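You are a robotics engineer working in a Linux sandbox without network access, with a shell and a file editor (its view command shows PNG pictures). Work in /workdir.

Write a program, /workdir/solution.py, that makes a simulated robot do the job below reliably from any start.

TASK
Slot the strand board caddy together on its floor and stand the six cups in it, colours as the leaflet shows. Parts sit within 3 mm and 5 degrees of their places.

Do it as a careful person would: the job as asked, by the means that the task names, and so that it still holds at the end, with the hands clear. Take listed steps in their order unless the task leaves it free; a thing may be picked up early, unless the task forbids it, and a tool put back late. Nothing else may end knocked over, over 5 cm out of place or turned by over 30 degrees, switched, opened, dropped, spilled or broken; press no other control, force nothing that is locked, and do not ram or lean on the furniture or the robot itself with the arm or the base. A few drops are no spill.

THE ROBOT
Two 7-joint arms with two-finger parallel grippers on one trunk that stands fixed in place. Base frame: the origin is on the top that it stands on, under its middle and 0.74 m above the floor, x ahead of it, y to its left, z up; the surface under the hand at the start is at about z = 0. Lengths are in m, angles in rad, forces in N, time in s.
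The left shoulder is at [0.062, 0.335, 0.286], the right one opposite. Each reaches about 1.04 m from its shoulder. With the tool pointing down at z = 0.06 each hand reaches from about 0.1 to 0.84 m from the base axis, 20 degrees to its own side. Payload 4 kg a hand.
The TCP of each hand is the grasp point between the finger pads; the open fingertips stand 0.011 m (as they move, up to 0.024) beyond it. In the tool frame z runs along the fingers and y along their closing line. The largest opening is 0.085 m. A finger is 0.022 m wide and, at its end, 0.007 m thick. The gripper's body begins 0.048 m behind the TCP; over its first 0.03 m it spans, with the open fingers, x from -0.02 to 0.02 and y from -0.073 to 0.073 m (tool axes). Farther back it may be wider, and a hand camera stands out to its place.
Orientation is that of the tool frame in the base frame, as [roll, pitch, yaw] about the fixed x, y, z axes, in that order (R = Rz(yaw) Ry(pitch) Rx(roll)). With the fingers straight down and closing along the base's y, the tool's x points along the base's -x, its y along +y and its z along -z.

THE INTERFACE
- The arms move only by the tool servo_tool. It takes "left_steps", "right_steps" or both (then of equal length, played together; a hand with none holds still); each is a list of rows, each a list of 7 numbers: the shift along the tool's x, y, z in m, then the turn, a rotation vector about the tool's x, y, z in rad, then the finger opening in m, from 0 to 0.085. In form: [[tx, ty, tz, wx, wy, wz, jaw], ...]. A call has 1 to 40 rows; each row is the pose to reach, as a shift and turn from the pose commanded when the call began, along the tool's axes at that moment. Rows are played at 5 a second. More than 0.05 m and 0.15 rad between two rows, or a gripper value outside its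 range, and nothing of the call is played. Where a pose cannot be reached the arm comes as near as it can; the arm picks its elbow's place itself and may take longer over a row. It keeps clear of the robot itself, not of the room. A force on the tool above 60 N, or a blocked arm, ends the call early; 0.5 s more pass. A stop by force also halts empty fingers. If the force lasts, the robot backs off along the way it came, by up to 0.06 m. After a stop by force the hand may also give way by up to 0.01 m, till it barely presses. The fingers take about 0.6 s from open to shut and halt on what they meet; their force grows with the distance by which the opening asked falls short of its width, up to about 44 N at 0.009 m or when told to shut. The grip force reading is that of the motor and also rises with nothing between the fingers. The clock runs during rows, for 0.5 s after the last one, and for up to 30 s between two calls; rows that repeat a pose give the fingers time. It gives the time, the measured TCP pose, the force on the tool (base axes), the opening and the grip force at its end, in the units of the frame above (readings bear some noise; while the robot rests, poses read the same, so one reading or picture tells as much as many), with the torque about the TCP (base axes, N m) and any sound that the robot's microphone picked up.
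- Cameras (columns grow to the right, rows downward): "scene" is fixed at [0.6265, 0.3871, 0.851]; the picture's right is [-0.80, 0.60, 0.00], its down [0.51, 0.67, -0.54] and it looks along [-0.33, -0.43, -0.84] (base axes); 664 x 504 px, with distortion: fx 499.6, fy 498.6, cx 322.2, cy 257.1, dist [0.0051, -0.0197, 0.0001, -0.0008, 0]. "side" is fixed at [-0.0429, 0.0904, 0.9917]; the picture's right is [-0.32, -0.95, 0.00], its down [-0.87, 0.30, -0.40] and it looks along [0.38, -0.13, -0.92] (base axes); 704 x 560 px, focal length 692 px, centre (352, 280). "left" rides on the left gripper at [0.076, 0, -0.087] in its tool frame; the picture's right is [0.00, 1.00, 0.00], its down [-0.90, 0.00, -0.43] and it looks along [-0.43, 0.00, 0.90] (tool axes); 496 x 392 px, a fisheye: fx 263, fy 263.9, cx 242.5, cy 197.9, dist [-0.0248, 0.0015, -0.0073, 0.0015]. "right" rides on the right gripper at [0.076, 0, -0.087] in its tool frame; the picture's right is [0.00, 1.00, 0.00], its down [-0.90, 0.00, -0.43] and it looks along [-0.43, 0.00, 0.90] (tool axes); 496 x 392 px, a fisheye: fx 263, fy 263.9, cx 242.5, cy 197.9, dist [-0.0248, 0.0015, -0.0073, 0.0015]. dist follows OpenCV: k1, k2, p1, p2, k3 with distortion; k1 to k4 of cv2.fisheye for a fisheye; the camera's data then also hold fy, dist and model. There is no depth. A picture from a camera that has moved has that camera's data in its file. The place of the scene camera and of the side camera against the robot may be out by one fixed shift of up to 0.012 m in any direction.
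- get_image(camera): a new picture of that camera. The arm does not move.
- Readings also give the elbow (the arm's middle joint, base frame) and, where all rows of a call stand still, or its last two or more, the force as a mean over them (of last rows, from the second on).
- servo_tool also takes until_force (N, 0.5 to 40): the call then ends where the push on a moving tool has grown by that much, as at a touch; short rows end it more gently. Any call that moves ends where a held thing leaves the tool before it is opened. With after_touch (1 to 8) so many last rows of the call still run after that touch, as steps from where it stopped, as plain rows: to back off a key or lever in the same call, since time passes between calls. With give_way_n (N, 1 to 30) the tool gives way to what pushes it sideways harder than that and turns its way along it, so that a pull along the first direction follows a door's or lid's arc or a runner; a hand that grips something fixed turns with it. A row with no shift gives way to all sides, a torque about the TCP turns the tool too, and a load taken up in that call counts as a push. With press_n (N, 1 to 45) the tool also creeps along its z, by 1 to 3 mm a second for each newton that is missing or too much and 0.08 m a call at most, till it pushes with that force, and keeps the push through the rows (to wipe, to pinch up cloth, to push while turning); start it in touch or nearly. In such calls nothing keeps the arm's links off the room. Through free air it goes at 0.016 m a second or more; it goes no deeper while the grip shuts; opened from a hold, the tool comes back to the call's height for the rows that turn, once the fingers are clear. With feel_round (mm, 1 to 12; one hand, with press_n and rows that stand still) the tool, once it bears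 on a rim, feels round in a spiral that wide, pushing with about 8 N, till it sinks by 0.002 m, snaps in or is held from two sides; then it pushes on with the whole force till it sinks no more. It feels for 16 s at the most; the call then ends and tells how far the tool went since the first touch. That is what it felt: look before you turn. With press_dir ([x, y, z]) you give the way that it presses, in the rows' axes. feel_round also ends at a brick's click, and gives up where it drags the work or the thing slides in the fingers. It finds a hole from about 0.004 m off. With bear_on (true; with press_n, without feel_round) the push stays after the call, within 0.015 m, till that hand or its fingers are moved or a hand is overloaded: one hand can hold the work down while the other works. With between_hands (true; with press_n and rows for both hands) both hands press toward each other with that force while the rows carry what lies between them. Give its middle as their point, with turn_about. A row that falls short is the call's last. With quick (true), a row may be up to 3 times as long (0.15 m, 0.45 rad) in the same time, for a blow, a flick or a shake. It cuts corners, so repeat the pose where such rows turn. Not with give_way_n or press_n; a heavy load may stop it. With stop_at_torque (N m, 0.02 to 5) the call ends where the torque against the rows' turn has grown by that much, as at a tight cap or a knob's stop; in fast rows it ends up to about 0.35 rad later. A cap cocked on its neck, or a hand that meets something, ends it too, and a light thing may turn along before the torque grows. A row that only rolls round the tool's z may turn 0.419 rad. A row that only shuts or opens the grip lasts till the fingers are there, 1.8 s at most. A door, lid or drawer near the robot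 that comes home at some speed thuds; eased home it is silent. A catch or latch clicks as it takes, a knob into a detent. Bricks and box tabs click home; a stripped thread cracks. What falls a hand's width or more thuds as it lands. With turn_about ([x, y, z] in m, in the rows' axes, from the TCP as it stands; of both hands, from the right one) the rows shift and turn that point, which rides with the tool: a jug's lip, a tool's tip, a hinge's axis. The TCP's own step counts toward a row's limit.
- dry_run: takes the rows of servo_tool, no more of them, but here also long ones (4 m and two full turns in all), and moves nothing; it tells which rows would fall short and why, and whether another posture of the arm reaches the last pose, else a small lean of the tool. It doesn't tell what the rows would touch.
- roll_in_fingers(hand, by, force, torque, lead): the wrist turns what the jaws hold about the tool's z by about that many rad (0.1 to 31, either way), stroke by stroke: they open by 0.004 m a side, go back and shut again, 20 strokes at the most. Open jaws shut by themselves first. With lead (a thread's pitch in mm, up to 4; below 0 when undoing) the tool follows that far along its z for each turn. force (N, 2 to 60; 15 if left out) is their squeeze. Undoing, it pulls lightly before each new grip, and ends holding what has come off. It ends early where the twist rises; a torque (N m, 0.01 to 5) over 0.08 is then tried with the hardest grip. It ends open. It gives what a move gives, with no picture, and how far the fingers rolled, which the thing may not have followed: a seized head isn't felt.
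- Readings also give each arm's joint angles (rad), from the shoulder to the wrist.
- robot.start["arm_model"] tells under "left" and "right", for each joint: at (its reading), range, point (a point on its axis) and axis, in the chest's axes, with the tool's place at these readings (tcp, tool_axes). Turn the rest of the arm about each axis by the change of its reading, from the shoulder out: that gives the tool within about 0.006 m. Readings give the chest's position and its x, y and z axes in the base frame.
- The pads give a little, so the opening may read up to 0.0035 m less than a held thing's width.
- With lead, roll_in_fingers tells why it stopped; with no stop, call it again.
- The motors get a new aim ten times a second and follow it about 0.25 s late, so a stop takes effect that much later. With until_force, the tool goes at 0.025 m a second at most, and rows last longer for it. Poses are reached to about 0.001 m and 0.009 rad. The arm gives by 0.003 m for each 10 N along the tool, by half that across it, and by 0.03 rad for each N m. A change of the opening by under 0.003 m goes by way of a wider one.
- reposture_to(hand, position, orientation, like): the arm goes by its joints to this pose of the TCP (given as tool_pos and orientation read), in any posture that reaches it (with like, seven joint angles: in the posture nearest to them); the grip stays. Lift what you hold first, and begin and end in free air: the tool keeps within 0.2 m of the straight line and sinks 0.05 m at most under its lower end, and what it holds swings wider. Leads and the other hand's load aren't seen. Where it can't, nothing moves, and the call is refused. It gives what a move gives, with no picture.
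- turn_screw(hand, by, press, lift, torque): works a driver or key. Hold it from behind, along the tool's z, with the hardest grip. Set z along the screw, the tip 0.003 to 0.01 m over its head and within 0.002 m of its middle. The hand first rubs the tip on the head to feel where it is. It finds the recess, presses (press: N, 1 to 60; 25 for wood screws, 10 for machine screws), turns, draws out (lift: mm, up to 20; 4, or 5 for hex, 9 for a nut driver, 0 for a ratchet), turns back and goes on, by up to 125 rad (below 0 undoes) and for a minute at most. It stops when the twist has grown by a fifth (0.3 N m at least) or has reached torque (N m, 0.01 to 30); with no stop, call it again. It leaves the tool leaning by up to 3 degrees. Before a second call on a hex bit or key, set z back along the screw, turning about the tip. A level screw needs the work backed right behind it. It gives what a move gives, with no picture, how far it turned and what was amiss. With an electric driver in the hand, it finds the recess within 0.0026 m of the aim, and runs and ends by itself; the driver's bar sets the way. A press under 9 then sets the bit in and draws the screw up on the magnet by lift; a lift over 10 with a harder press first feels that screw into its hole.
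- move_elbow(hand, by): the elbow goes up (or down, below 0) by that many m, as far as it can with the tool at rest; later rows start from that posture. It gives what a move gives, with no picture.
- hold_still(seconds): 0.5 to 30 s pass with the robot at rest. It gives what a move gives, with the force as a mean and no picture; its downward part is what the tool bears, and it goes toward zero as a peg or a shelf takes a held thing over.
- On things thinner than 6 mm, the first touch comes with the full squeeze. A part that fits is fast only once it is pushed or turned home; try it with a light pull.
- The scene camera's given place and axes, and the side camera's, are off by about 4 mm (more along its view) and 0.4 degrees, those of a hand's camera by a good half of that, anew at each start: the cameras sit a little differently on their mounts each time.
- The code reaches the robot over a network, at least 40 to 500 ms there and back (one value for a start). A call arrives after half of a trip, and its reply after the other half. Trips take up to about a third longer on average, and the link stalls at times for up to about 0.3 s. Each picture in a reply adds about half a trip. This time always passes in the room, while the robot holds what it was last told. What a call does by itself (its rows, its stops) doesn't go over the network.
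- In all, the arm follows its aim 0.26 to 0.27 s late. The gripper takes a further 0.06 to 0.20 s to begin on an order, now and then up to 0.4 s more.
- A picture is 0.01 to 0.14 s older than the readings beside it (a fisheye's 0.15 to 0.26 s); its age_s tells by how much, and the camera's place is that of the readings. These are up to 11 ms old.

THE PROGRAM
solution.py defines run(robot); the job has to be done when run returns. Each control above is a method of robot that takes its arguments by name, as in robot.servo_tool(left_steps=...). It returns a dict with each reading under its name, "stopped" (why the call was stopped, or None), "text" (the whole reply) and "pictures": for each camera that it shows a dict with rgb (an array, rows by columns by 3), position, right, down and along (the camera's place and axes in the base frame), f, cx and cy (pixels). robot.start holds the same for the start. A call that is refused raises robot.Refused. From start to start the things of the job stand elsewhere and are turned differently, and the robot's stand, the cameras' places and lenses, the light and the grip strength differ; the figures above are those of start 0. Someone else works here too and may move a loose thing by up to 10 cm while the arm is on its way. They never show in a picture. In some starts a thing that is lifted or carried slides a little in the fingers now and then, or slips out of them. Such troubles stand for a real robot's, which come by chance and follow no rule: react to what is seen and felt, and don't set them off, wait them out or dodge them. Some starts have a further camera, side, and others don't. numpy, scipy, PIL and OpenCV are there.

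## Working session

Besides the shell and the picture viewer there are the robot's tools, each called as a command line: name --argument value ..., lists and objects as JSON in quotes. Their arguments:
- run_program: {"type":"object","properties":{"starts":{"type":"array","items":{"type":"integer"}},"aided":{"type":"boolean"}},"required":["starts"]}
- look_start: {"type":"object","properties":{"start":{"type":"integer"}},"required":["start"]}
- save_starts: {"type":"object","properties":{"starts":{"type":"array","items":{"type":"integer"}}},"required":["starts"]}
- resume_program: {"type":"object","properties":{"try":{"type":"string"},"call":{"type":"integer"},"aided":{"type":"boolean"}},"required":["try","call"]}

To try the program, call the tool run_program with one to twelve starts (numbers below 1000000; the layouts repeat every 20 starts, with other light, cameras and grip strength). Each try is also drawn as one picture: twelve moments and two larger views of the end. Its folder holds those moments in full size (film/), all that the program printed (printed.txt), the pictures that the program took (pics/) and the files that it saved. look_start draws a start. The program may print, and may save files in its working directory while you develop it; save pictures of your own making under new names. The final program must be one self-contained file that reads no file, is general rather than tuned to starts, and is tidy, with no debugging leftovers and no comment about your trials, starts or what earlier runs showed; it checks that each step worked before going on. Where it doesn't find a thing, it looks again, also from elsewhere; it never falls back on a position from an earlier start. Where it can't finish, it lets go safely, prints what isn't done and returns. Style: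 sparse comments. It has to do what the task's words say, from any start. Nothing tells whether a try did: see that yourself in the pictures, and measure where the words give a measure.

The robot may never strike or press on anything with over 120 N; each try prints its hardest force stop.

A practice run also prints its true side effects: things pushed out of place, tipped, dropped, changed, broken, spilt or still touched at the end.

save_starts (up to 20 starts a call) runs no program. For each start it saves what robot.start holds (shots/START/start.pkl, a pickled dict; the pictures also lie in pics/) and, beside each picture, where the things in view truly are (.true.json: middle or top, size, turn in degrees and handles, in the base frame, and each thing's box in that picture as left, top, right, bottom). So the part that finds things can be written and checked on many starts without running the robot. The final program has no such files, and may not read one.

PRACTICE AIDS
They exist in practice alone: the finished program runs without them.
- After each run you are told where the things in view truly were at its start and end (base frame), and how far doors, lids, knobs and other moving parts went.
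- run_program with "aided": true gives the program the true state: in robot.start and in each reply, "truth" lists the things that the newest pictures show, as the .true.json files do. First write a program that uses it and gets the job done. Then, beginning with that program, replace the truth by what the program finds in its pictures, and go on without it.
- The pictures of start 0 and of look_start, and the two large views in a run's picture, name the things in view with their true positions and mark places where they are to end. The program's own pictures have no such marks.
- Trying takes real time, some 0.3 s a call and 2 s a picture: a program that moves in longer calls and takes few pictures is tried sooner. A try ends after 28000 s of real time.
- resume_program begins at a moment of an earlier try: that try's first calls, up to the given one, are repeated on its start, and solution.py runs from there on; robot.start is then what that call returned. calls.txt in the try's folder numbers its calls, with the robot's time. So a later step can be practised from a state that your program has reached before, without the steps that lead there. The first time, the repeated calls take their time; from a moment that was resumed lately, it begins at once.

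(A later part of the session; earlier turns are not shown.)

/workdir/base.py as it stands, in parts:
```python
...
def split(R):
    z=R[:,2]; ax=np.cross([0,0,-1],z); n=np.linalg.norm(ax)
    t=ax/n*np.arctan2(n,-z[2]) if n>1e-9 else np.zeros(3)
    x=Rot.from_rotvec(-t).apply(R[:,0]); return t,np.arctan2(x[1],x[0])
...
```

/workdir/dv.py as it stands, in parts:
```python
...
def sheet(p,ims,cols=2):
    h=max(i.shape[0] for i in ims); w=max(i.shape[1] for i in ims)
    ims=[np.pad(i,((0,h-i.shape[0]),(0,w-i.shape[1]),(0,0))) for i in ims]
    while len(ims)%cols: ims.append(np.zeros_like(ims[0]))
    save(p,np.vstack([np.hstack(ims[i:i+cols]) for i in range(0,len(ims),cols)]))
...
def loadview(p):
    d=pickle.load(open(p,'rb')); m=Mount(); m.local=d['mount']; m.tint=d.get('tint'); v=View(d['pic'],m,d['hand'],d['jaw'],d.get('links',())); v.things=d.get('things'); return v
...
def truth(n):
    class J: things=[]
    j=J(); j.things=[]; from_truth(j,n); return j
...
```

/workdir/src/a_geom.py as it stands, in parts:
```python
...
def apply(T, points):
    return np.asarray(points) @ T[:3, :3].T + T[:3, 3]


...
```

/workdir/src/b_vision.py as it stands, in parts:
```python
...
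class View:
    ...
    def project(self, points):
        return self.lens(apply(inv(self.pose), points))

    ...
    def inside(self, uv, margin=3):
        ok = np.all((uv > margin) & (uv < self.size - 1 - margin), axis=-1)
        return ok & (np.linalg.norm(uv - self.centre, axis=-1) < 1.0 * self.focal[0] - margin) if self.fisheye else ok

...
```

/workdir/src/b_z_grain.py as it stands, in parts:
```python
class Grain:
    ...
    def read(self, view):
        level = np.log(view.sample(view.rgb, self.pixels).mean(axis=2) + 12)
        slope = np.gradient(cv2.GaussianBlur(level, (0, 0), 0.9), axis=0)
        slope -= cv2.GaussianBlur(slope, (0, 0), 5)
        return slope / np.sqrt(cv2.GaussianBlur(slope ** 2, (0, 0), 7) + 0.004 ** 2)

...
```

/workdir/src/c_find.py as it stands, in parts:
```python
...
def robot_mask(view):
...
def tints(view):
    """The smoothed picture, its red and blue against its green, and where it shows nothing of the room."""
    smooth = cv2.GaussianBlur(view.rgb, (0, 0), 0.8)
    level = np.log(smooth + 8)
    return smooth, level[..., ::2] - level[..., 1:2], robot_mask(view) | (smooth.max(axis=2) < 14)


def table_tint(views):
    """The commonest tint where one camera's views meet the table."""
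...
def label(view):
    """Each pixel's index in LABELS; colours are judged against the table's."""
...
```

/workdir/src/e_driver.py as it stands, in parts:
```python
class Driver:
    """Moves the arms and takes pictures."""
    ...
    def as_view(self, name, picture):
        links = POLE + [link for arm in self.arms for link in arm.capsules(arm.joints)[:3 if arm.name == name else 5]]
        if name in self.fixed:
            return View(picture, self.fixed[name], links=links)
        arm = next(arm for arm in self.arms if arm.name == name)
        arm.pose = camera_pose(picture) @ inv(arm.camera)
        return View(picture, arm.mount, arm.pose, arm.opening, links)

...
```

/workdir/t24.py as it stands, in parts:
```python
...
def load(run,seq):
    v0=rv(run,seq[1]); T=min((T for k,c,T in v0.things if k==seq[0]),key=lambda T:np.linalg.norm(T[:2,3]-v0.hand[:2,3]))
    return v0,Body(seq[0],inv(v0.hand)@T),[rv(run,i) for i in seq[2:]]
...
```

```bash
cd /workdir; cat src/h_job.py; cat dev_tail.py
```

```text
# ---------------------------------------------------------------- handling

def steps(start, goal, step):
    n = int(np.ceil(apart(start, goal)[0] / step))
    return [blend(start, goal)(f) for f in np.linspace(0, 1, n + 1)[1:]]


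class Handler(Planner):
    """Takes things and puts them in place."""
    chance = np.random.default_rng(1)

    def come_near(self, move):
        """Bring the open hand to just short of its grip; False if the thing is not as the plan expects."""
        arm, body, jaw = move.arm, move.body, move.grip.jaw
        if not self.travel(arm, move.short_of_grip(LIFT), jaw):
            raise Trouble(f'there is no way to the {body}')
        if body.astray:
            if self.look_round(arm, body, move.short_of_grip(LIFT), jaw):
                return self.travel(arm, move.short_of_grip(LIFT), jaw)
            if body.parent is None:
                self.find_fallen(arm, body, [body.middle])
            return False
        if not self.look(arm, body.parent or body, ROUGH):
            return False
        if self.play(arm, straight(arm.aim, move.short_of_grip(0.04), 0.015), rest=3) or not self.look(arm, body.parent or body):
            self.rise(arm, 0.04)
            return False
        self.trim(arm, 0.7)
        return True

    def pick(self, move):
        """Take the thing, also from the other hand; False if that did not work."""
        arm, body, grip, giver = move.arm, move.body, move.grip, self.other(move.arm)
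        if not self.come_near(move):
            return False
        bend, pick = move.short_of_grip(0.036), move.short_of_grip(0)
        back = unit(bend[:3, 3] - pick[:3, 3])
        self.play(arm, steps(arm.aim, bend, 0.004) + steps(bend, pick, 0.004), rest=1, until_force=7)
        LOG('down', arm, pick, None)
        if (arm.pose - pick)[:3, 3] @ back < 0.004:
            self.set_jaw(arm, 0.0)
        LOG('shut', arm, pick, None)
        if not max(grip.width - 0.004, 0.6 * grip.width) < arm.opening < grip.width + 0.003:
            self.mishaps.append((arm, body, grip))
            self.set_jaw(arm, grip.jaw)
            self.rise(arm, LIFT, back)
            return False
        way = [] if giver.held else self.lift_off(move, self.room(arm, body), arm.aim)
        off = twist(inv(arm.pose) @ body.pose @ grip.pose) * (1, 0, 1, 0, 1, 0)
        body.parent, body.local = arm, frame(off[:3], off[3:]) @ inv(grip.pose)
        arm.held, arm.grip, arm.grain = body, grip, None
        if giver.held:
            giver.held = None
            self.set_jaw(giver, giver.grip.jaw)
            self.rise(giver, 0.07, -giver.aim[:3, 2])
        if body.kind != 'cup' and grip in GRIPS[body.kind]:
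            self.mark_held(arm)
        self.play(arm, way, rest=2)
        LOG('lifted', arm, raised(pick, LIFT), None)
        return True

    def mark_held(self, arm):
        view, body = self.view(arm.name), arm.held
        fit = Fit([view], [body], self.things, {body: (0.001, 0.0004, 0, 0, 0, 0.003)}, FINE)
        LOG('look', arm, view, fit)
        if fit.agreement()[0] < 0.7:
            fit.undo()
        arm.grain = Grain(view, body)

    @staticmethod
    def height(move):
        return move.body.pose[2, 3] - move.place.pose(0)[2, 3]

    @staticmethod
    def goal(move, height, offset=(0, 0, 0)):
        return move.place.pose(move.turn, flat(*offset, height)) @ inv(move.body.local)

    def rub(self, move, size):
        """Slide the board about on the rim under a light push, so that it drops in where it fits."""
        arm = move.arm
        for phase in self.chance.uniform(0, 2 * np.pi, (4, 3)):
            offsets = size * np.sin(phase + np.outer(range(14), (0.4, 0.95, 0.6))) * (0.0016, 0.0012, 0.009)
            height = self.height(move)
            self.play(arm, [self.goal(move, height, offset) for offset in offsets], press_n=2.5, press_dir=(-arm.aim[2, :3]).tolist())
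            arm.aim = raised(arm.aim, arm.pose[2, 3] - arm.aim[2, 3])
            LOG('say', '   rub h %.1f' % (1000 * self.height(move)), np.round(twist(inv(move.place.pose(move.turn)) @ move.body.pose)[[0, 1, 5]] * 1000, 1), np.round(arm.force, 1), np.round(arm.moment, 2))
            if self.height(move) < move.place.rim - 0.003:
                return

    def enter(self, move):
        """Bring the board's joints in, never pushing hard enough to turn it in the fingers."""
        arm, body, place = move.arm, move.body, move.place
        for size in (1, 1.4, 1, 1.8, 1, 1.4, 2):
            held = body.local
            self.play(arm, steps(arm.aim, self.goal(move, place.entry + 0.004), 0.004), rest=2, until_force=7)
            self.trim(arm, 0.5)
            start = self.goal(move, self.height(move))
            self.play(arm, [start] + steps(start, self.goal(move, place.rim - 0.005), 0.0012), rest=1, until_force=3.5)
            LOG('say', '   peck at', np.round(twist(inv(place.pose(move.turn)) @ body.pose)[[0, 1, 5]] * 1000, 1), 'h %.1f' % (1000 * self.height(move)), np.round(arm.force, 1))
            if self.height(move) > place.rim - 0.003:
                self.rub(move, size)
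            self.glance(arm, place.parent)
            if self.height(move) < place.rim - 0.003 and apart(held, body.local)[1] < 0.025:
                return True
            self.draw_out(move, 0.008)
            if not self.look(arm, place.parent):
                break
        return False

    def draw_out(self, move, clearance):
        arm = move.arm
        self.trim(arm)
        self.play(arm, steps(arm.aim, raised(arm.aim, max(0.004, move.place.entry + clearance - self.height(move))), 0.003), rest=2)

    def push_home(self, move):
        arm = move.arm
        for force in (6, 10, 14):
            self.play(arm, steps(arm.aim, raised(arm.aim, -self.height(move) - 0.004), 0.002), rest=1, until_force=force)
            LOG('say', '   home h %.1f' % (1000 * self.height(move)), np.round(arm.force, 1), np.round(arm.moment, 2))
            if self.height(move) > 0.002:
                self.glance(arm, move.place.parent)
            if self.height(move) <= 0.002:
                return True
            self.trim(arm)
            self.play(arm, [arm.aim @ frame((x, y, -0.001)) for x, y in ((0.001, 0), (0, 0.001), (-0.001, 0), (0, -0.001), (0, 0))], rest=1)
        return False

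    def lower(self, move):
        """Lower a cup into its cell, or a thing onto the table."""
        arm, place = move.arm, move.place
        for x, y in ((0, 0), (0, 0), (0.003, 0), (-0.003, 0), (0, 0.003), (0, -0.003)):
            top = self.goal(move, place.entry + 0.004, (x, y, 0))
            bottom = self.goal(move, -0.003, (x, y, 0))
            bottom[2, 3] = max(bottom[2, 3], move.poses()[3][2, 3] - 0.002)
            self.play(arm, steps(arm.aim, top, 0.004) + steps(top, bottom, 0.003), rest=1, until_force=5)
            LOG('say', '   cup h %.1f' % (1000 * self.height(move)), np.round(arm.force, 1))
            if place.parent is None:
                return True
            if self.height(move) < 0.022:
                self.centre(move)
                return True
            self.play(arm, steps(arm.aim, raised(arm.aim, 0.015), 0.005), rest=2)
            self.glance(arm, place.parent)
        return False

    def centre(self, move):
        """Bring a cup to the very middle of its cell."""
        arm = move.arm
        self.glance(arm, move.place.parent)
        for _ in range(3):
            goal = self.goal(move, max(self.height(move), 0.001))
            LOG('say', '   centre', mm(inv(goal) @ arm.pose), np.round(arm.force, 1))
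            if np.linalg.norm((move.body.pose - move.place.pose(0))[:2, 3]) < 0.0006:
                return
            self.trim(arm)
            self.play(arm, [goal], rest=2, until_force=4)

    def let_go(self, move):
        arm, body, place = move.arm, move.body, move.place
        body.put(place.pose(move.turn), place.parent)
        body.astray, arm.held = place.parent is None and (body.kind != 'cup' or place.lie[2, 2] < 0.9), None
        self.set_jaw(arm, move.grip.jaw)
        self.rise(arm, 0.06)

    def put(self, move):
        arm, body, place = move.arm, move.body, move.place
        for _ in range(4):
            if not self.travel(arm, place.hover(move.turn) @ inv(body.local)):
                raise Trouble(f'there is no way to the place of the {body}')
            if place.parent is None or self.look(arm, place.parent, ROUGH):
                break
        else:
            raise Trouble(f'the place of the {body} is not to be seen')
        if not (self.lower(move) if body.kind == 'cup' or place.parent is None else self.enter(move) and self.push_home(move)):
            self.draw_out(move, 0.03)
            raise Trouble(f'the {body} does not go in')
        if place.parent is self.floor and self.floor_shift is not None:
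            self.slide_floor(move)
        self.let_go(move)

    def slide_floor(self, move):
        """Draw the floor along by the board that stands in it."""
        arm, start, way, self.floor_shift = move.arm, move.arm.pose, self.floor_shift, None
        self.trim(arm)
        self.play(arm, steps(arm.aim, raised(way @ arm.aim, 0.002), 0.003), rest=2, until_force=10)
        self.floor.local = shift(*(arm.pose - start)[:2, 3]) @ self.floor.local
        LOG('say', 'NOTE slid', mm(inv(start) @ arm.pose), np.round(arm.force, 1))
        self.glance(arm, self.floor)
        self.push_home(move)

    def set_down(self, arm):
        """Put what the hand holds on the table, or else back in the rack."""
        body, room = arm.held, self.room(arm)
        rolls = sorted(np.arange(4) * np.pi / 2, key=lambda roll: (lying(body.kind, roll) @ inv(body.local))[2, 2])
        places = self.table_places(body, 0 if arm.grip in GRIPS[body.kind] else rolls[0]) + self.stations(body) * (arm.grain is not None)
        load = apply(body.local, body.shape.skin)
        for place, turn in itertools.product(places, body.turns):
            move = Move(arm, body, arm.grip, place, turn)
            hover, put = move.poses()[2:]
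            way = np.isfinite(move.cost((2, 3))) and room.route(arm, arm.joints, arm.aim, hover, arm.opening, load)
            if way and room.trace(arm, way[1], straight(hover, put), arm.grip.jaw, 0.001) is not None:
                return self.put(move)
        raise Trouble(f'there is no room to set the {body} down')

    def carry_out(self, moves):
        """Make one move, or two with a hand-over between them; False if the thing was not taken."""
        first, last = moves[0], moves[-1]
        for move in moves: LOG('say', '==', move.arm.name, str(move.body), mm(move.grip.pose), 'to', mm(move.place.pose(move.turn)), 'w', move.grip.width)
        self.take_arm(first.arm)
        if not self.pick(first):
            return False
        if last is not first:
            if not self.travel(first.arm, first.poses()[3]):
                raise Trouble(f'there is no way to hand the {first.body} over')
            self.unpark(last.arm)
            if not (self.pick(last) or self.pick(last)):
                raise Trouble(f'the {last.arm.name} hand cannot take the {first.body} over')
            self.take_arm(last.arm)
        self.put(last)
        if not last.body.astray:
            self.look(last.arm, last.place.parent or last.body)
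        return True

    def recover(self, trouble):
        """Free the hands after a mishap, and find what has fallen."""
        LOG('say', 'NOTE recover', trouble)
        if not isinstance(trouble, Lost):
            arm = next((arm for arm in self.arms if arm.held), self.active)
            try:
                self.rise(arm, 0.03)
                if arm.held:
                    self.take_arm(arm)
                    self.set_down(arm)
                return
            except Lost as lost:
                trouble = lost
        arm = trouble.arm
        body, arm.held = arm.held, None
        self.things.remove(body)
        self.rise(arm, 0.07)
        self.find_fallen(arm, body, trouble.spots)


# ---------------------------------------------------------------- the job

ALLOWED, ASIDE = np.array([0.003, np.radians(5)]), 0.005
CUP_PLAY, BOARD_PLAY = (0.002, 0.002, 0.0005, 0.01, 0.01, 0.05), (0.001, 0.0005, 0.003, 0.01, 0.02, 0.005)


class Job(Handler):
    def __init__(self, robot):
        super().__init__(robot)
        self.stages, self.placed = [], {}

    @property
    def done(self):
        return {part: place for part, place in self.placed.items() if part.parent is self.floor}

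    def lay_out(self):
        """The leaflet's steps: kind, colour and places."""
        floor = self.floor
        self.stages = [('side', 'wood', [Place(floor, shift(0, y, 0), TAB) for y in (-PITCH, PITCH)]),
                      ('cross', 'wood', [Place(floor, flat(x * PITCH, 0, np.pi / 2), WALL, WALL / 2) for x in (-1.5, -0.5, 0.5, 1.5)]),
                      ('handle', 'wood', [Place(floor, np.eye(4), WALL, WALL / 2)])]
        for column, (row, side) in itertools.product((1, 0, 2), enumerate((1, -1))):
            place = Place(floor, shift((column - 1) * PITCH, side * PITCH / 2, 0), WALL, aside=side * ASIDE)
            self.stages.append(('cup', self.found.pattern[3 * row + column], [place]))

    def cells_in_reach(self, way):
        """Whether, with the floor shifted so, a hand could bring a cup into each cell with room to spare."""
        floor = Body('floor', way @ self.floor.pose)
        parts = [Body(kind, place.local, floor) for kind, _, places in self.stages for place in places]
        scene = [b for b in self.things if b.kind in ('foot', 'rack', 'leaflet')] + [floor]
        for i, cup in list(enumerate(parts))[-6:]:
            place = Place(floor, cup.local, WALL, aside=ASIDE * np.sign(cup.local[1, 3]))
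            for arm in self.arms:
                links = [(a, b, radius + 0.007) for a, b, radius in self.other(arm).capsules(self.other(arm).park_joints)]
                if self.way_in(arm, cup, GRIPS['cup'], [place], Room(scene + parts[:i], links, self.walls, True)):
                    break
            else:
                return False
        return True

    def make_room(self):
        """If the floor lies too near the robot, choose a small shift for it over bare table."""
        if self.cells_in_reach(np.eye(4)):
            return
        room, outline = Room([b for b in self.things if b is not self.floor], [], self.walls), apply(self.floor.pose, self.floor.shape.skin)
        for angle in (0, 0.6, -0.6, 1.2, -1.2, 1.8, -1.8, np.pi):
            way = shift(0.038 * np.cos(angle), 0.038 * np.sin(angle))
            points = apply(way, outline) + (0, 0, 0.012)
            if room.gap(points, 0.02) > 0.01 and min(self.found.bare_round(*p[:2]) for p in points) > 0.01 and self.cells_in_reach(way):
                self.floor_shift = way
                return

    def transfer(self, bodies, places):
        """Bring one of the things to one of the places; gives the move, or None if none is possible."""
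        trouble = Trouble(f'the {bodies[0]} cannot be brought to its place')
        for _ in range(10):
            astray = [body for body in bodies if body.astray]
            moves = self.plan_retrieval(astray[0], places) if astray else [self.plan(bodies, places)]
            if moves[0] is None:
                return None
            try:
                if self.carry_out(moves) and moves[-1].place in places:
                    return moves[-1]
            except Trouble as mishap:
                trouble = mishap
                self.mishaps += [(move.arm, move.body, move.grip) for move in moves]
                self.recover(mishap)
        raise trouble

    def fill(self, kind, colour, places):
        for _ in range(12):
            free = [place for place in places if place not in self.done.values()]
            if not free:
                return
            bodies = [b for b in self.things if (b.kind, b.colour) == (kind, colour) and b not in self.done]
            if not bodies:
                raise Trouble(f'a {Body(kind, None, colour=colour)} is missing')
            if move := self.transfer(bodies, free):
                self.placed[move.body] = move.place
                self.measure(move.arm, [self.latest], [move.body])
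                self.touch_up(move.body, 0.65 if kind == 'cup' else 0.9)
            elif not (kind == 'cross' and self.shift_handle()) and not self.relay(bodies, free):
                break
        raise Trouble(f'no arm can bring the {bodies[0]} to its place')

    def misfit(self, part):
        """How far a part sits from its place, as a share of what is allowed."""
        return np.max(part.off(self.placed[part].pose(0)) / ALLOWED)

    def touch_up(self, part, limit):
        for _ in range(2):
            if part in self.done and self.misfit(part) > limit and (move := self.transfer([part], [self.placed[part]])):
                self.measure(move.arm, [self.latest], [part])

    def measure(self, arm, views, parts):
        """See how parts sit in the caddy, and look for those that are not there."""
        plays = {part: CUP_PLAY if part.kind == 'cup' else BOARD_PLAY for part in parts}
        fit = Fit(views, self.family(self.floor), self.things, {self.floor: PLANAR, **plays}, FINE)
        LOG('look', arm, views, fit)
        for part in parts:
            share, sight = likeness(views, [part], self.things)
            LOG('say', '   seat', str(part), np.round(1000 * (part.middle - apply(self.placed[part].pose(0), part.shape.middle)), 1), 'at', np.round(1000 * part.middle, 1), 'off %.1f turn %.1f' % tuple(part.off(self.placed[part].pose(0)) * (1000, 57.3)), 'ag %.2f like %.2f %.2f' % (fit.agreement(part)[0], share, sight))
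            if sight > 0.15 and (share < 0.5 or fit.agreement(part)[0] < 0.3):
                self.find_fallen(arm, part, [part.middle])
                part.astray = self.misfit(part) > 2.5
                part.put(part.pose, None if part.astray else self.floor)
            elif part.kind != 'cup' and len(views) == 1 and self.misfit(part) < 0.9:
                part.local = fit.origin[part]

    def shift_handle(self):
        """The tall handle board keeps the hand off its neighbours in the rack."""
        handle = self.found.boards[-1]
        return handle.local[1, 3] > 0.1 and any(self.transfer([handle], [slot]) for slot in self.stations(handle))

    def relay(self, bodies, places):
        """Stand one of the things where it can be taken on from."""
        body = bodies[0]
        for station in self.stations(body):
            was = body.parent, body.local
            body.put(station.pose(0), station.parent)
            onward = self.plan([body], places)
            body.parent, body.local = was
            if onward and self.transfer(bodies, [station]):
                return True
        return False

    def inspect(self):
        """Look the caddy over from three sides."""
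        arm = min(self.arms, key=lambda a: abs(np.linalg.norm(a.shoulder - self.floor.middle) - 0.5) + 0.1 * (a is not self.active))
        self.take_arm(arm)
        goals = [self.over(arm, self.floor.middle, 0.2, yaw) @ shift(0.03) for yaw in (1.9, 0, -1.9)]
        views = [self.view(arm.name) for goal in goals if self.travel(arm, goal, 0.085)]
        if not (views and self.locate(views[0], self.floor)):
            raise Trouble('the caddy cannot be looked over')
        self.measure(arm, views, list(self.done))

    def assemble(self):
        self.survey()
        self.lay_out()
        self.make_room()
        boards, cups = self.stages[:3], self.stages[3:]
        for stage in boards:
            self.fill(*stage)
        self.inspect()
        if len(self.undone()) > len(cups):
            raise Trouble('the boards do not sit as they should')
        for _ in range(3):
            for stage in cups:
                try:
                    self.fill(*stage)
                except Trouble as trouble:
                    if any(arm.held for arm in self.arms):
                        raise
                    print(f'Going on, though {trouble}.')
                    LOG('trouble', trouble)
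            self.inspect()
            for part in self.done:
                if part.kind == 'cup':
                    self.touch_up(part, 0.85)
            if not self.undone():
                return

    def stand_back(self):
        """Let go of what is held, where it cannot fall far, and take the hands away."""
        for arm in sorted(self.arms, key=lambda a: a.pose[2, 3]):
            if arm.held:
                with contextlib.suppress(Trouble, self.robot.Refused):
                    self.set_down(arm)
            if arm.held:
                arm.held = None
                self.play(arm, steps(arm.aim, raised(arm.aim, -arm.aim[2, 3]), 0.004), until_force=5)
                self.set_jaw(arm, arm.grip.jaw)
            self.rise(arm, max(0.0, 0.28 - arm.aim[2, 3]))

    def undone(self):
        good = [place for part, place in self.done.items() if self.misfit(part) <= 1]
        names = [str(Body(kind, None, colour=colour)) for kind, colour, places in self.stages for place in places if place not in good]
        return names if self.stages else ['all parts']


def run(robot):
    job = Job(robot)
    JOB[0] = job  # LOG
    try:
        job.assemble()
    except Exception as trouble:
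        print(f'Stopped: {trouble}.')
        LOG('trouble', trouble)
    with contextlib.suppress(Trouble, robot.Refused):
        job.stand_back()
    print('Not in place: ' + ', '.join(job.undone()) + '.' if job.undone() else 'The caddy is together and the six cups stand in it.')


# ---- dev only
import pickle as _pk, time as _time
np.set_printoptions(suppress=True, linewidth=200)
def mm(T): t=twist(T); return np.round(np.r_[t[:3]*1000,t[3:]*1000],1)
_n=[0]
def dump(name,obj): _pk.dump(obj,open(name+'.pkl','wb'))
def pack(v): return dict(pic=v.data,hand=v.hand,jaw=v.jaw,mount=v.mount.local,tint=v.mount.tint,links=v.links)
def _draw(view,fit,scale=2):
    im=cv2.resize(view.rgb,None,fx=scale,fy=scale,interpolation=cv2.INTER_CUBIC).clip(0,255).astype(np.uint8)
    for v,b,e in (fit.found if fit else []):
        if v is not view: continue
        p,r=fit.residual(v,b,e)
        for q,rr,w in zip(v.lens(p),r,e[3]): cv2.circle(im,tuple(np.int32(((q+0.5)*scale-0.5)*16).tolist()),14,(0,255,0) if abs(rr)<1 and w>0.15 else (255,0,255),-1,cv2.LINE_AA,4)
    return im[...,::-1]
JOB=[None]
def _state():
    j=JOB[0]
    return [(b.kind,b.colour,b.pose) for b in j.things]
def LOG(what,*a):
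    j=JOB[0]; t=j.reply['t']
    if what in('look','calibrate'):
        arm,views,fit=a; views=views if isinstance(views,list) else [views]
        for v in views:
            _n[0]+=1
            cv2.imwrite('fit%03d.jpg'%_n[0],_draw(v,fit),[1,88])
            d=pack(v); d['things']=_state(); dump('view%03d'%_n[0],d)
        print('%.0f %s#%d'%(t,what,_n[0]),end='')
        for th in fit.free:
            print('',str(th) if isinstance(th,Body) else 'mount',mm(inv(fit.origin[th])@th.local),'sd',np.round(fit.spread[th]*1000,2),'ag %.2f %d'%fit.agreement(th if isinstance(th,Body) else None))
    elif what=='say': print('%.0f'%t,*a)
    else:
        arm,goal,stopped=a
        R=arm.pose[:3,:3]
        print('%.0f %s'%(t,what),'err',mm(inv(goal)@arm.pose),'aim',mm(inv(goal)@arm.aim)[:3],'F',np.round(R.T@arm.force,1),'M',np.round(R.T@arm.moment,2),'op %.1f'%(arm.opening*1000),(stopped or '')[:60])
def from_truth(job,number):
    import json,glob
    seen={}
    for f in glob.glob('/workdir/shots/%d/pics/*.true.json'%(number%20)):
        for t in json.load(open(f))['things']: seen[(t['name'],tuple(t['centre']))]=t
    T=list(seen.values())
    def P(t,z=0): return flat(*t['centre'][:2],np.radians(t['yaw']),z)
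    job.floor=Body('floor',P([t for t in T if t['name']=='caddy floor'][0],FLOOR_TOP))
    h=[t for t in T if t['name']=='handle board'][0]
    job.rack=Body('rack',P(h)@shift(0,-3*RACK_PITCH,0),colour='rack')
    job.boards=[Body(k,rack_slot(i,k),job.rack) for i,k in enumerate(RACK_ORDER)]
    job.cups=[Body('cup',P(t),colour=t['name'].split()[0]) for t in T if t['name'].endswith('parts cup')]
    job.things+=[job.floor,job.rack]+job.boards+job.cups
    for t in T:
        if t['name']=='caddy leaflet': job.things.append(Body('leaflet',P(t)@shift(0,-0.0965,0),colour='paper'))
def which_start(robot):
    import json,glob
    for s in range(20):
        d=_pk.load(open('/workdir/shots/%d/start.pkl'%s,'rb'))
        if np.abs(np.array(d['left_tool_pos'])-robot.start['left_tool_pos']).max()<0.002: return s
def checkpoint(name):
    j=JOB[0]; r=j.robot; j.robot=None; rp=j.reply; j.reply={'t':rp['t']}
    _pk.dump(_freeze(j),open('/workdir/ck/%s.pkl'%name,'wb')); j.robot=r; j.reply=rp
    print('CHECKPOINT',name,'t',rp['t'])
class _Pick(_pk.Pickler):
    def persistent_id(self,o):
        if isinstance(o,Shape): return ('shape',[k for k,v in SHAPES.items() if v is o][0])
        if isinstance(o,type) and o.__name__ in globals() and globals()[o.__name__] is o and o.__module__==Body.__module__: return ('class',o.__name__)
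class _Unpick(_pk.Unpickler):
    def persistent_load(self,p): return SHAPES[p[1]] if p[0]=='shape' else globals()[p[1]]
def _freeze(j):
    import io; f=io.BytesIO(); _Pick(f).dump(j); return f.getvalue()
def restore(name,robot):
    import io; j=_Unpick(io.BytesIO(_pk.load(open('/workdir/ck/%s.pkl'%name,'rb')))).load(); j.robot=robot; JOB[0]=j
    if robot is not None and 'left_tool_pos' in robot.start: j.note(robot.start)
    return j
_LOG0=LOG
def _LOG1(what,*a):
    if what=='trouble':
        import traceback; j=JOB[0]
        print('%.0f TROUBLE'%j.reply['t'],a[0],j.reply['stopped'])
        if not isinstance(a[0],Trouble): print(traceback.format_exc()[-1500:])
        try:
            checkpoint('t%s'%which_start(j.robot))
            for n in list(j.fixed)+[a.name for a in j.arms if a is j.active]: _LOG1('keep',j.view(n),'end')
        except Exception: print(traceback.format_exc()[-500:])
    elif what=='keep':
        v,label=a; _n[0]+=1
        d=pack(v); d['things']=_state(); d['label']=label; dump('view%03d'%_n[0],d); cv2.imwrite('fit%03d.jpg'%_n[0],_draw(v,None),[1,88])
        print('   keep#%d'%_n[0],label)
    elif what=='joints':
        arm,q=a
        if np.abs(q-arm.joints).max()>0.15: print('   joints differ',np.round(arm.joints,2),'expected',np.round(q,2))
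    elif what=='survey':
        views,f=a; dump('survey',[pack(v) for v in views]); print('survey',len(views),f.missing,f.pattern,f.table.round(2),len(f.leaflets))
    elif what=='stopped':
        arm,s,o=a
        if s and not ('until_force' in o and 'changed' in s): print('%.0f STOP'%JOB[0].reply['t'],s[:260],'op %.1f'%(arm.opening*1000),mm(arm.pose)[:3])
    elif what=='held':
        b,was,m=a; d=mm(b.local@inv(was))[[0,2,4]]
        if np.abs(d*[1,1,0.1]).max()>0.8 or m<0.4: print('   SLID',d,'match %.2f'%m)
    else: _LOG0(what,*a)
def LOG(what,*a):
    import contextlib
    with open('log.txt','a') as f, contextlib.redirect_stdout(f): _LOG1(what,*a)
def revive(robot,path,number):
    """Job from a saved view of an earlier try (for resume_program)."""
    import types
    st=_pk.load(open('/workdir/shots/%d/start.pkl'%number,'rb')); d=_pk.load(open(path,'rb'))
    j=Job(types.SimpleNamespace(start=st)); j.robot=robot; JOB[0]=j; j.note(robot.start)
    for a in j.arms: a.aim=a.pose; a.mount.local=d['mount']; a.mount.fitted=True
    j.things=[Body(k,T,colour=c) for k,c,T in d['things']]
    j.floor,j.rack=j.things[1:3]; j.boards=j.things[3:10]
    for b in j.boards:
        near=np.linalg.norm(b.pose[:2,3]-j.floor.pose[:2,3])<0.11
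        b.put(b.pose,j.floor if near else j.rack)
    return j
```

```bash
cd /workdir; cat t50.py; cat t45.py; cat dv.py; cat fake.py; cat t10.py; cat scan.py
```

```text
exec(open('dv.py').read())
import os
N=sorted(int(d) for d in os.listdir('shots'))
rec=[]
for n in N[int(sys.argv[1])::2]:
    st=pickle.load(open('shots/%d/start.pkl'%n,'rb'))
    class R: start=st
    d=Driver(R); j=truth(n%20)
    for k,p in st['pictures'].items():
        v=d.as_view(k,p); v.mount.tint=table_tint([v])
        for b in [j.floor,j.rack]+j.cups:
            fam=[b]+(j.boards if b is j.rack else [])
            share,sight=likeness([v],fam,j.things)
            if sight>0.6: rec.append((n,k,b.colour,share,float(v.rgb.mean())))
pickle.dump(rec,open('ck/like%s.pkl'%sys.argv[1],'wb'))
exec(open('dv.py').read())
PAL=np.array([(0,0,0),(0,150,0),(60,90,130),(200,160,90),(255,255,255),(255,0,0),(255,255,0),(0,0,255),(120,120,120)],np.uint8)
def survey_views(run):
    out=[]; mounts={}
    for d in pickle.load(open(glob.glob('runs/%s/survey.pkl'%run)[0],'rb')):
        key=(d['pic']['rgb'].shape,None if d['hand'] is None else tuple(np.round(d['tint'],4)))
        m=mounts.setdefault(key,Mount()); out.append(View(d['pic'],m,d['hand'],d['jaw'],d['links']))
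    return out
if __name__=='__main__':
    vs=survey_views(sys.argv[1]); ims=[]
    for i in map(int,sys.argv[2:]):
        v=vs[i]; s=480/v.rgb.shape[1]
        ims+=[cv2.resize(v.rgb,None,fx=s,fy=s),cv2.resize(PAL[label(v)],None,fx=s,fy=s,interpolation=0)]
    print([(i,v.rgb.shape[1],None if v.mount.tint is None else v.mount.tint.round(2).tolist()) for i,v in enumerate(vs[:10])])
    sheet('v/a.png',ims,4)
# dev helpers: load the sources and draw fits
import glob, pickle, json, time, sys
exec(''.join(open(f).read() for f in sorted(glob.glob('/workdir/src/*.py'))))
np.set_printoptions(suppress=True, linewidth=200)
def save(p,im): cv2.imwrite(p,np.ascontiguousarray(np.clip(im,0,255).astype(np.uint8)[...,::-1]))
def old_view(path,hand,mount):
    r,l=pickle.load(open(path,'rb')); T=frame(l[hand+'_tool_pos'],Rotation.from_euler('xyz',l[hand+'_orientation']).as_rotvec())
    return View(r['pictures'][hand],mount,T,l[hand+'_opening']),l
def draw(view,fit=None,scale=2,bodies=(),crop=None):
    im=cv2.resize(view.rgb,None,fx=scale,fy=scale,interpolation=cv2.INTER_CUBIC).clip(0,255).astype(np.uint8)
    def dot(p,c): cv2.circle(im,tuple(np.int32(((p+0.5)*scale-0.5)*16).tolist()),16,c,-1,cv2.LINE_AA,4)
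    for v,b,e in (fit.found if fit else []):
        if v is not view: continue
        p,r=fit.residual(v,b,e)
        for q,rr,w in zip(v.lens(p),r,e[3]): dot(q,(0,255,0) if abs(rr)<1 and w>0.15 else (255,0,255))
    for b in bodies:
        for q in view.project(apply(b.pose,b.shape.samples[:,0])): dot(np.clip(q,-50,2000),(255,0,0))
    return im if crop is None else im[int(crop[1]*scale):int(crop[3]*scale),int(crop[0]*scale):int(crop[2]*scale)]
def sheet(p,ims,cols=2):
    h=max(i.shape[0] for i in ims); w=max(i.shape[1] for i in ims)
    ims=[np.pad(i,((0,h-i.shape[0]),(0,w-i.shape[1]),(0,0))) for i in ims]
    while len(ims)%cols: ims.append(np.zeros_like(ims[0]))
    save(p,np.vstack([np.hstack(ims[i:i+cols]) for i in range(0,len(ims),cols)]))
def mm(T): t=twist(T); return np.round(np.r_[t[:3]*1000,t[3:]*1000],1)
def loadview(p):
    d=pickle.load(open(p,'rb')); m=Mount(); m.local=d['mount']; m.tint=d.get('tint'); v=View(d['pic'],m,d['hand'],d['jaw'],d.get('links',())); v.things=d.get('things'); return v
def rv(run,i): return loadview(glob.glob('/workdir/runs/%s*/view%03d.pkl'%(run,i))[0])
exec(open('/workdir/dev_tail.py').read().split('def from_truth')[1].split('def which_start')[0].join(['def from_truth','']))
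def truth(n):
    class J: things=[]
    j=J(); j.things=[]; from_truth(j,n); return j
def start_views(n):
    st=pickle.load(open('/workdir/shots/%d/start.pkl'%n,'rb')); arms=[Arm(k,st) for k in('left','right')]
    vs=[View(st['pictures'][a.name],a.mount,a.pose) for a in arms]+[View(st['pictures'][k],Mount()) for k in st['pictures'] if k not in('left','right')]
    return st,arms,vs
def all_views(run,n):
    st,arms,vs=start_views(n)
    links=[c for a in arms for c in a.capsules(a.joints)]+POLE
    for v in vs: v.links=links
    if run:
        for d in pickle.load(open('/workdir/runs/%s/survey.pkl'%run,'rb'))[2:]:
            a=[a for a in arms if a.name==d['name']][0]; vs.append(View(d['pic'],a.mount,d['hand'],d['jaw'],[a.capsules(a.joints)[0] for a in arms]+POLE))
    return vs
PAL=np.array([(0,0,0),(0,150,0),(0,190,220),(190,130,60),(255,255,255),(255,0,0),(255,255,0),(0,0,255),(110,110,110)],np.uint8)
# kinematic stand-in: checks the planning on all layouts
import sys,time,glob,os,types
exec(''.join(open(f).read() for f in sorted(glob.glob('/workdir/src/*.py')))+open('dev_tail.py').read())
def LOG(what,*a):
    if what=='say' and a[0].startswith('NOTE'): print(' [',*a,']',end='')
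    if what=='say' and a[0]=='==': g=JOB[0].lastmove.grip; print(' %s%s%s%s(%.0f)'%(a[1][0].upper(),a[2].split()[0][:2],'p' if g.width<0.003 else '',('/%.1f'%np.arccos(-g.pose[2,2])).replace('/0.0',''),time.time()-T0[0]),end='',flush=True); T0[0]=time.time()
T0=[0]
class Fake:
    class Refused(Exception): pass
    def __init__(s,start):
        s.start=start; s.state=dict(start); s.arms={n:Arm(n,start) for n in('left','right')}; s.rows=0
    def servo_tool(s,until_force=None,press_n=None,press_dir=None,**k):
        (key,rows),=k.items(); a=s.arms[key[:-6]]; base=a.aim; assert len(rows)<=40
        last=np.eye(4); s.rows+=len(rows)+3
        for r in rows:
            D=frame(r[:3],r[3:6]); d=apart(last,D); assert d[0]<0.05 and d[1]<0.15,d; last=D
            a.aim=base@D; q=a.follow(a.joints,a.aim)
            if q is None: print('     unreachable',mm(a.aim)[:3])
            else: a.joints=q
        return s.report(a,rows[-1][6] or JOB[0].lastmove.grip.width)
    def move_elbow(s,hand,by):
        a=s.arms[hand]; a.joints=a.elbow_up(a.joints); print('^',end=''); return s.report(a,s.state[hand+'_opening'])
    def report(s,a,jaw):
        n=a.name; s.state.update({n+'_tool_pos':a.aim[:3,3],n+'_orientation':Rotation.from_matrix(a.aim[:3,:3]).as_euler('xyz'),n+'_joint angles':a.joints,n+'_opening':jaw,'stopped':None})
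        return dict(s.state)
_p=Job.carry_out
def carry_out(s,moves):
    s.lastmove=moves[0]; return _p(s,moves)
Job.carry_out=carry_out
Job.measure=lambda *a:None
Job.locate=lambda *a:True
Job.latest=None
Job.glance=lambda *a,**k:None
Job.mark_held=lambda *a,**k:None
Job.look=lambda *a,**k:True
Job.view=lambda *a:None
class Fit:
    def __init__(s,*a,**k): pass
    def agreement(s,*a,**k): return 1,100
_g=Job.glide
def glide(s,arm,poses):
    poses=list(poses)
    if arm.held and poses:
        z=[apply(T@arm.held.local,arm.held.shape.corners)[:,2].min()*1000 for T in poses]; print('<%d %.0f/%.0f>'%(len(z),np.mean(z),max(z)),end='')
    _g(s,arm,poses)
Job.glide=glide
_F=Findings
def make(s):
    r=Fake(_pk.load(open(f'shots/{s}/start.pkl','rb')))
    job=Job(r); JOB[0]=job
    p='ck/found%d.pkl'%s
    if not os.path.exists(p):
        f=_F([job.as_view(n,pic) for n,pic in r.start['pictures'].items()]); _pk.dump((f.table,f.corner,f.elbow_room),open(p,'wb'))
    f=_F.__new__(_F); f.table,f.corner,f.elbow_room=_pk.load(open(p,'rb'))
    j=types.SimpleNamespace(things=[]); from_truth(j,s)
    f.floor,f.rack,f.boards,f.cups,f.missing=j.floor,j.rack,j.boards,j.cups,[]; f.leaflets=[b for b in j.things if b.kind=='leaflet']
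    f.pattern=('blue','yellow','red','red','yellow','blue')
    globals()['Findings']=lambda v:f
    return job
exec(open('fake.py').read())
for s in map(int,sys.argv[1:]):
    print('\nstart',s,end=':'); T0[0]=time.time()
    job=make(s)
    try: job.assemble(); job.stand_back(); print(job.undone(),end=''); print(' rows',job.robot.rows,end='')
    except Trouble as e: print('  TROUBLE',e,job.active.name,job.walls.round(2))
import sys,re,glob
for d in sorted(glob.glob('/workdir/runs/%s*'%sys.argv[1])):
    L=open(d+'/log.txt').read().split('\n'); o=[]; n=0; cur=''
    for l in L:
        if ' == ' in l: w=l.split(); o.append(' '+w[2][0].upper()+w[3][:2]); n=0; cup='cup' in l
        elif 'peck' in l: n+=1
        elif ' home h' in l: o.append('%d'%n if n else '+'); n=0
        elif 'SLID' in l:
            v=[float(x) for x in re.findall(r'-?[\d.]+',l)]
            if abs(v[1])>2.2 or v[3]<0.4 or (not cup): o.append('(%.0f,%.0f,%.0f m%.1f)'%tuple(v))
        elif 'STOP' in l: o.append('[STOP]')
        elif 'amiss' in l: o.append('[amiss %s]'%l.split()[2])
        elif 'refind' in l: o.append('[ref %s]'%','.join(l.split('[')[1].split()[:2]))
        elif 'differ' in l: o.append('[q]')
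        elif 'calibrate' in l: o.append('[cal %s]'%l.split()[-2])
        elif ' cup h ' in l and 'NOTE' not in l and 'TROUBLE' not in l and float(l.split()[3])>12: o.append('[h%s]'%l.split()[3])
        elif 'TROUBLE' in l: o.append(' TROUBLE(%d)'%n)
        elif 'NOTE' in l: o.append('[%s]'%l.split('NOTE')[1].strip()[:40])
    print(d.split('_')[-1],''.join(o))
```

```bash
cd /workdir; cat > t51.py <<'E'
exec(open('dv.py').read())
PAL=np.array([(0,0,0),(0,150,0),(60,90,130),(200,160,90),(255,255,255),(255,0,0),(255,255,0),(0,0,255),(120,120,120)],np.uint8)
ims=[]
for a in sys.argv[1:]:
    n,k=a.split(':'); n=int(n)
    st=pickle.load(open('shots/%d/start.pkl'%n,'rb'))
    class R: start=st
    d=Driver(R); v=d.as_view(k,st['pictures'][k]); v.mount.tint=table_tint([v])
    j=truth(n%20)
    pts=apply(j.floor.pose,[(x,y,0) for x in np.linspace(-.1,.1,10) for y in np.linspace(-.05,.05,6)])
    uv=v.project(pts); uv=np.int32(uv[v.inside(uv)])
    sm,t,_=tints(v)
    print(a,'tint',v.mount.tint.round(2),'floor rgb',np.median(sm[uv[:,1],uv[:,0]],axis=0).round(),'rel',(np.median(t[uv[:,1],uv[:,0]],axis=0)-v.mount.tint).round(2),'table rgb',np.median(sm[label(v)==1],axis=0).round(), np.bincount(label(v)[uv[:,1],uv[:,0]],minlength=9))
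    s=400/v.rgb.shape[1]
    ims+=[cv2.resize(v.rgb,None,fx=s,fy=s),cv2.resize(PAL[label(v)],None,fx=s,fy=s,interpolation=0)]
sheet('v/a.png',ims,4)
E
OMP_NUM_THREADS=1 python t51.py 35:left 67:right 117:right 87:right 62:right 96:left 74:left 0:left
```

```text
35:left tint [-0.05 -0.13] floor rgb [255. 255. 245.] rel [0.05 0.09] table rgb [159. 168. 146.] [ 0 20  0  0  0  0  0  0 40]
67:right tint [-0.02 -0.11] floor rgb [254. 253. 209.] rel [ 0.03 -0.07] table rgb [184. 191. 171.] [ 0 22  0 13  2  0  0  0 23]
117:right tint [-0.02 -0.19] floor rgb [255. 245. 201.] rel [ 0.06 -0.01] table rgb [169. 172. 142.] [ 0 30  0 10 10  0  0  0  9]
87:right tint [-0.05 -0.15] floor rgb [255. 255. 220.] rel [0.05 0.01] table rgb [184. 195. 168.] [ 0 34  0  6 15  0  0  0  5]
62:right tint [ 0.02 -0.17] floor rgb [254. 235. 179.] rel [ 0.06 -0.09] table rgb [163. 160. 135.] [ 0 17  0 25  8  0  0  0 10]
96:left tint [-0.07 -0.14] floor rgb [255. 255. 252.] rel [0.08 0.13] table rgb [142. 155. 133.] [ 0  0  0  0 30  0  0  0 24]
74:left tint [-0. -0.] floor rgb [255. 255. 255.] rel [0. 0.] table rgb [202. 206. 210.] [60  0  0  0  0  0  0  0  0]
0:left tint [-0.1 -0.1] floor rgb [255. 255. 236.] rel [0.11 0.02] table rgb [152. 169. 154.] [ 0  0  0  5 47  0  0  0  0]
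```

View /workdir/v/a.png

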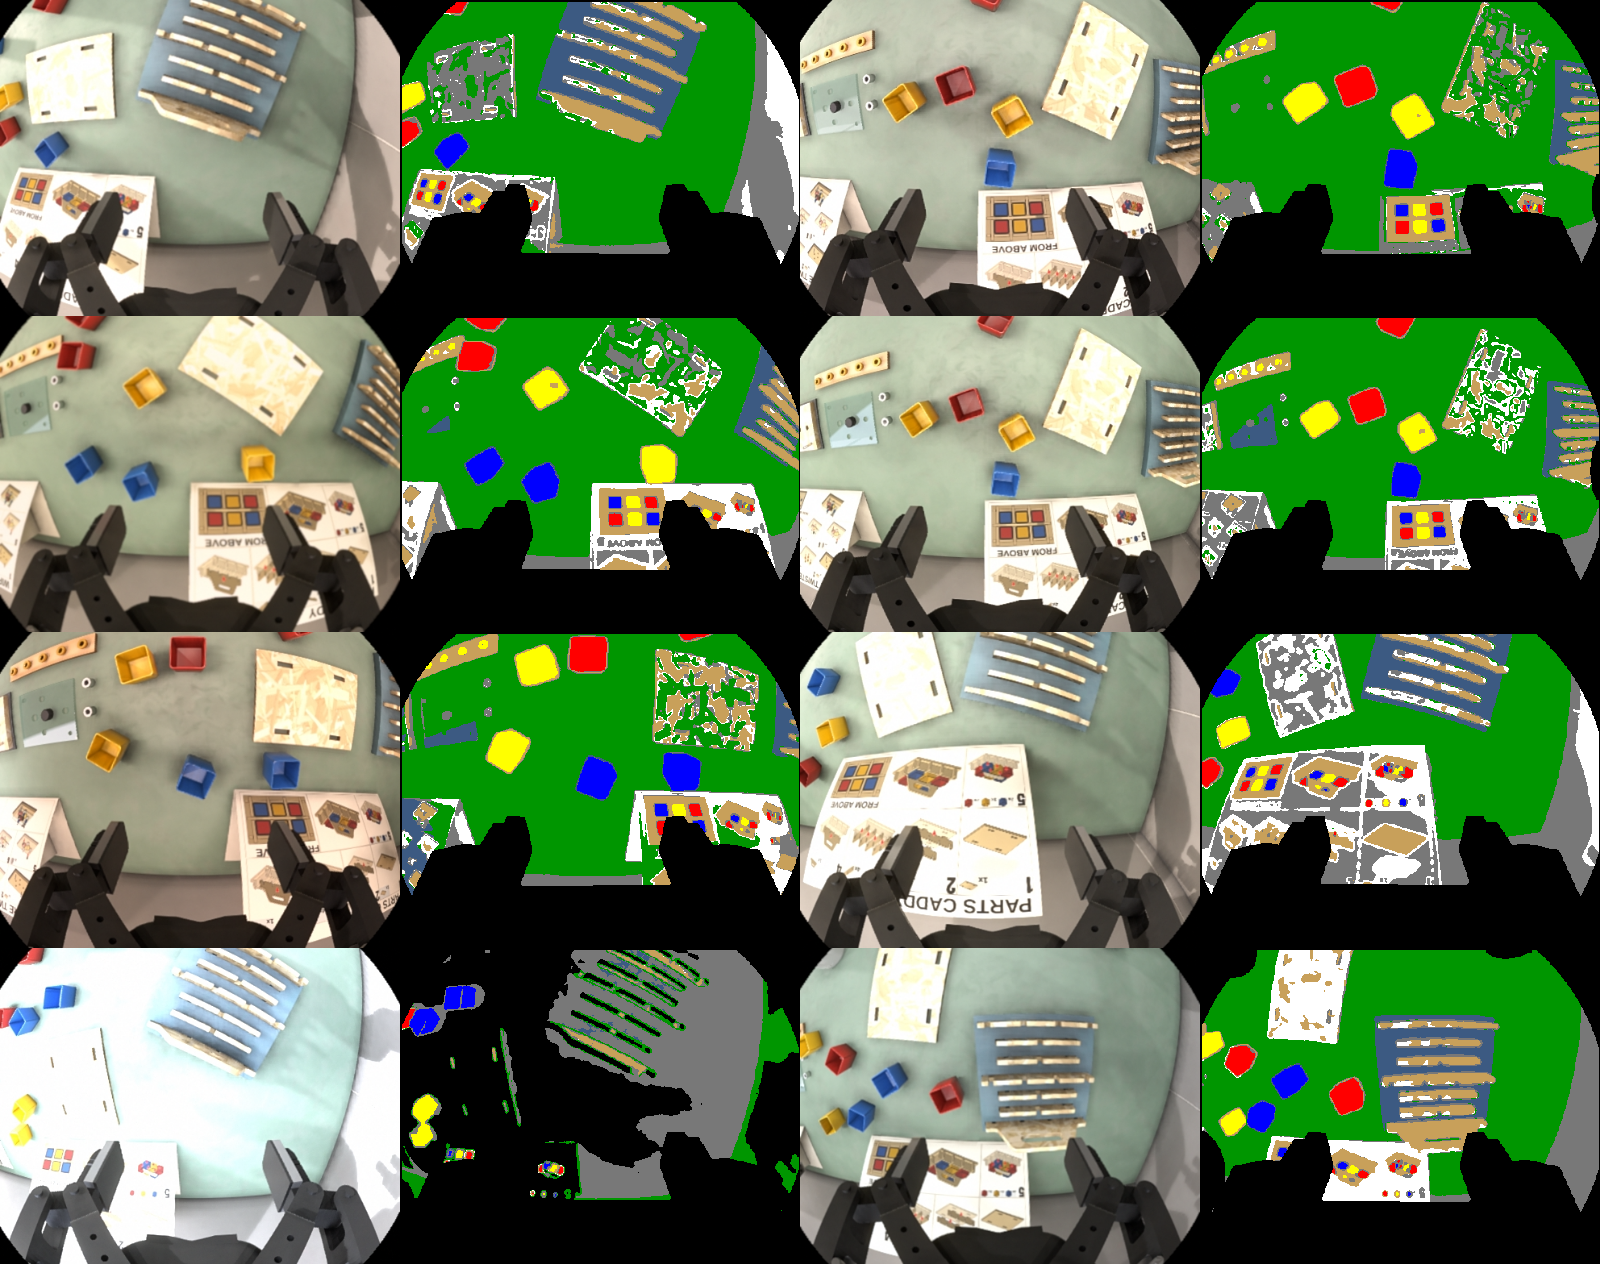

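```bash
cd /workdir; cat > t52.py <<'E'
exec(open('dv.py').read())
import os
N=sorted(int(d) for d in os.listdir('shots'))
rec=[]
for n in N:
    st=pickle.load(open('shots/%d/start.pkl'%n,'rb'))
    class R: start=st
    d=Driver(R)
    for k,p in st['pictures'].items():
        v=d.as_view(k,p)
        pts=np.array(list(itertools.product(np.arange(0.1,0.5,0.02),np.arange(-0.4,0.4,0.02),[0])))
        uv=v.project(pts); uv=np.int32(uv[v.inside(uv)])
        m=~robot_mask(v)[uv[:,1],uv[:,0]]
        if m.sum()>20: rec.append((n,k,*np.median(v.rgb[uv[m,1],uv[m,0]],axis=0)))
for k in('left','right','scene','side'):
    r=[x for x in rec if x[1]==k]; g=np.array([x[3] for x in r])
    print(k,len(r),np.percentile(g,[0,2,10,50,90,98,100]).round(),[ (x[0],int(x[2]),int(x[3]),int(x[4])) for x in sorted(r,key=lambda x:-x[3])[:5]],[ (x[0],int(x[3])) for x in sorted(r,key=lambda x:x[3])[:4]])
E
OMP_NUM_THREADS=1 python t52.py
cat > t53.py <<'E'
exec(open('dv.py').read())
for run in sys.argv[1:]:
    o=[]
    for f in sorted(glob.glob('runs/%s/view*.pkl'%run))[::3]:
        v=loadview(f)
        if v.mount.tint is None: continue
        L=label(v); o.append(int(np.median(np.r_[v.rgb[...,1][L==1],0])))
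    print(run,o)
E
OMP_NUM_THREADS=1 python t53.py 019_start20 019_start21 019_start22 020_start33 020_start34
```

```text
left 120 [116. 127. 134. 165. 195. 227. 255.] [(74, 254, 255, 255), (84, 198, 238, 232), (128, 205, 229, 213), (54, 215, 224, 207), (57, 206, 224, 203)] [(52, 116), (116, 119), (86, 127), (32, 128)]
right 120 [ 88.  95. 118. 148. 179. 190. 199.] [(91, 185, 199, 173), (1, 183, 191, 167), (98, 205, 190, 163), (120, 172, 190, 168), (10, 175, 188, 165)] [(101, 88), (44, 89), (86, 94), (122, 97)]
scene 119 [ 75.  83. 113. 140. 164. 176. 182.] [(89, 166, 182, 161), (134, 161, 181, 170), (87, 166, 177, 152), (8, 149, 175, 173), (128, 154, 174, 160)] [(66, 75), (72, 77), (70, 80), (119, 88)]
side 120 [ 81.  99. 109. 135. 160. 185. 201.] [(111, 191, 201, 185), (133, 172, 196, 185), (88, 177, 190, 161), (69, 161, 177, 159), (58, 153, 172, 158)] [(63, 81), (104, 84), (47, 99), (73, 100)]
019_start20 [119, 113, 153, 141, 147, 137, 147, 138, 153, 144, 147, 165, 135, 144, 138, 107, 140, 115, 123, 135, 130, 146, 138, 118, 117, 126, 120, 109, 106, 139, 157, 163, 160, 119, 142, 126]
019_start21 [114, 113, 167, 150, 138, 113, 116, 125, 137, 116, 120, 108, 130, 100, 114, 116, 110, 136, 93, 114, 110, 147, 111, 116, 115, 99, 96, 124, 114, 102, 109, 140, 143, 123, 119, 161]
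019_start22 [117, 134, 180, 163, 137, 163, 143, 158, 156, 176, 178, 183, 143, 123, 135, 139, 121, 158, 130, 132, 129, 148, 133, 126, 131, 141, 134, 116, 115, 160, 172, 141, 151, 174, 180, 174]
020_start33 [141, 148, 173, 167, 142, 162, 159, 152, 156, 136, 172, 160, 167, 160, 152, 158, 160, 145, 168, 143, 157, 136, 162, 136, 126, 146, 143, 162, 154, 156, 141, 178, 182, 157, 153, 148]
020_start34 [148, 159, 158, 131, 136, 120, 165, 145, 113, 143, 121, 139, 128, 116, 99, 145, 139, 148, 155, 125, 137, 126, 145, 130, 129, 136, 145, 155, 140, 167, 173, 167, 136, 143, 160, 155, 144]
```

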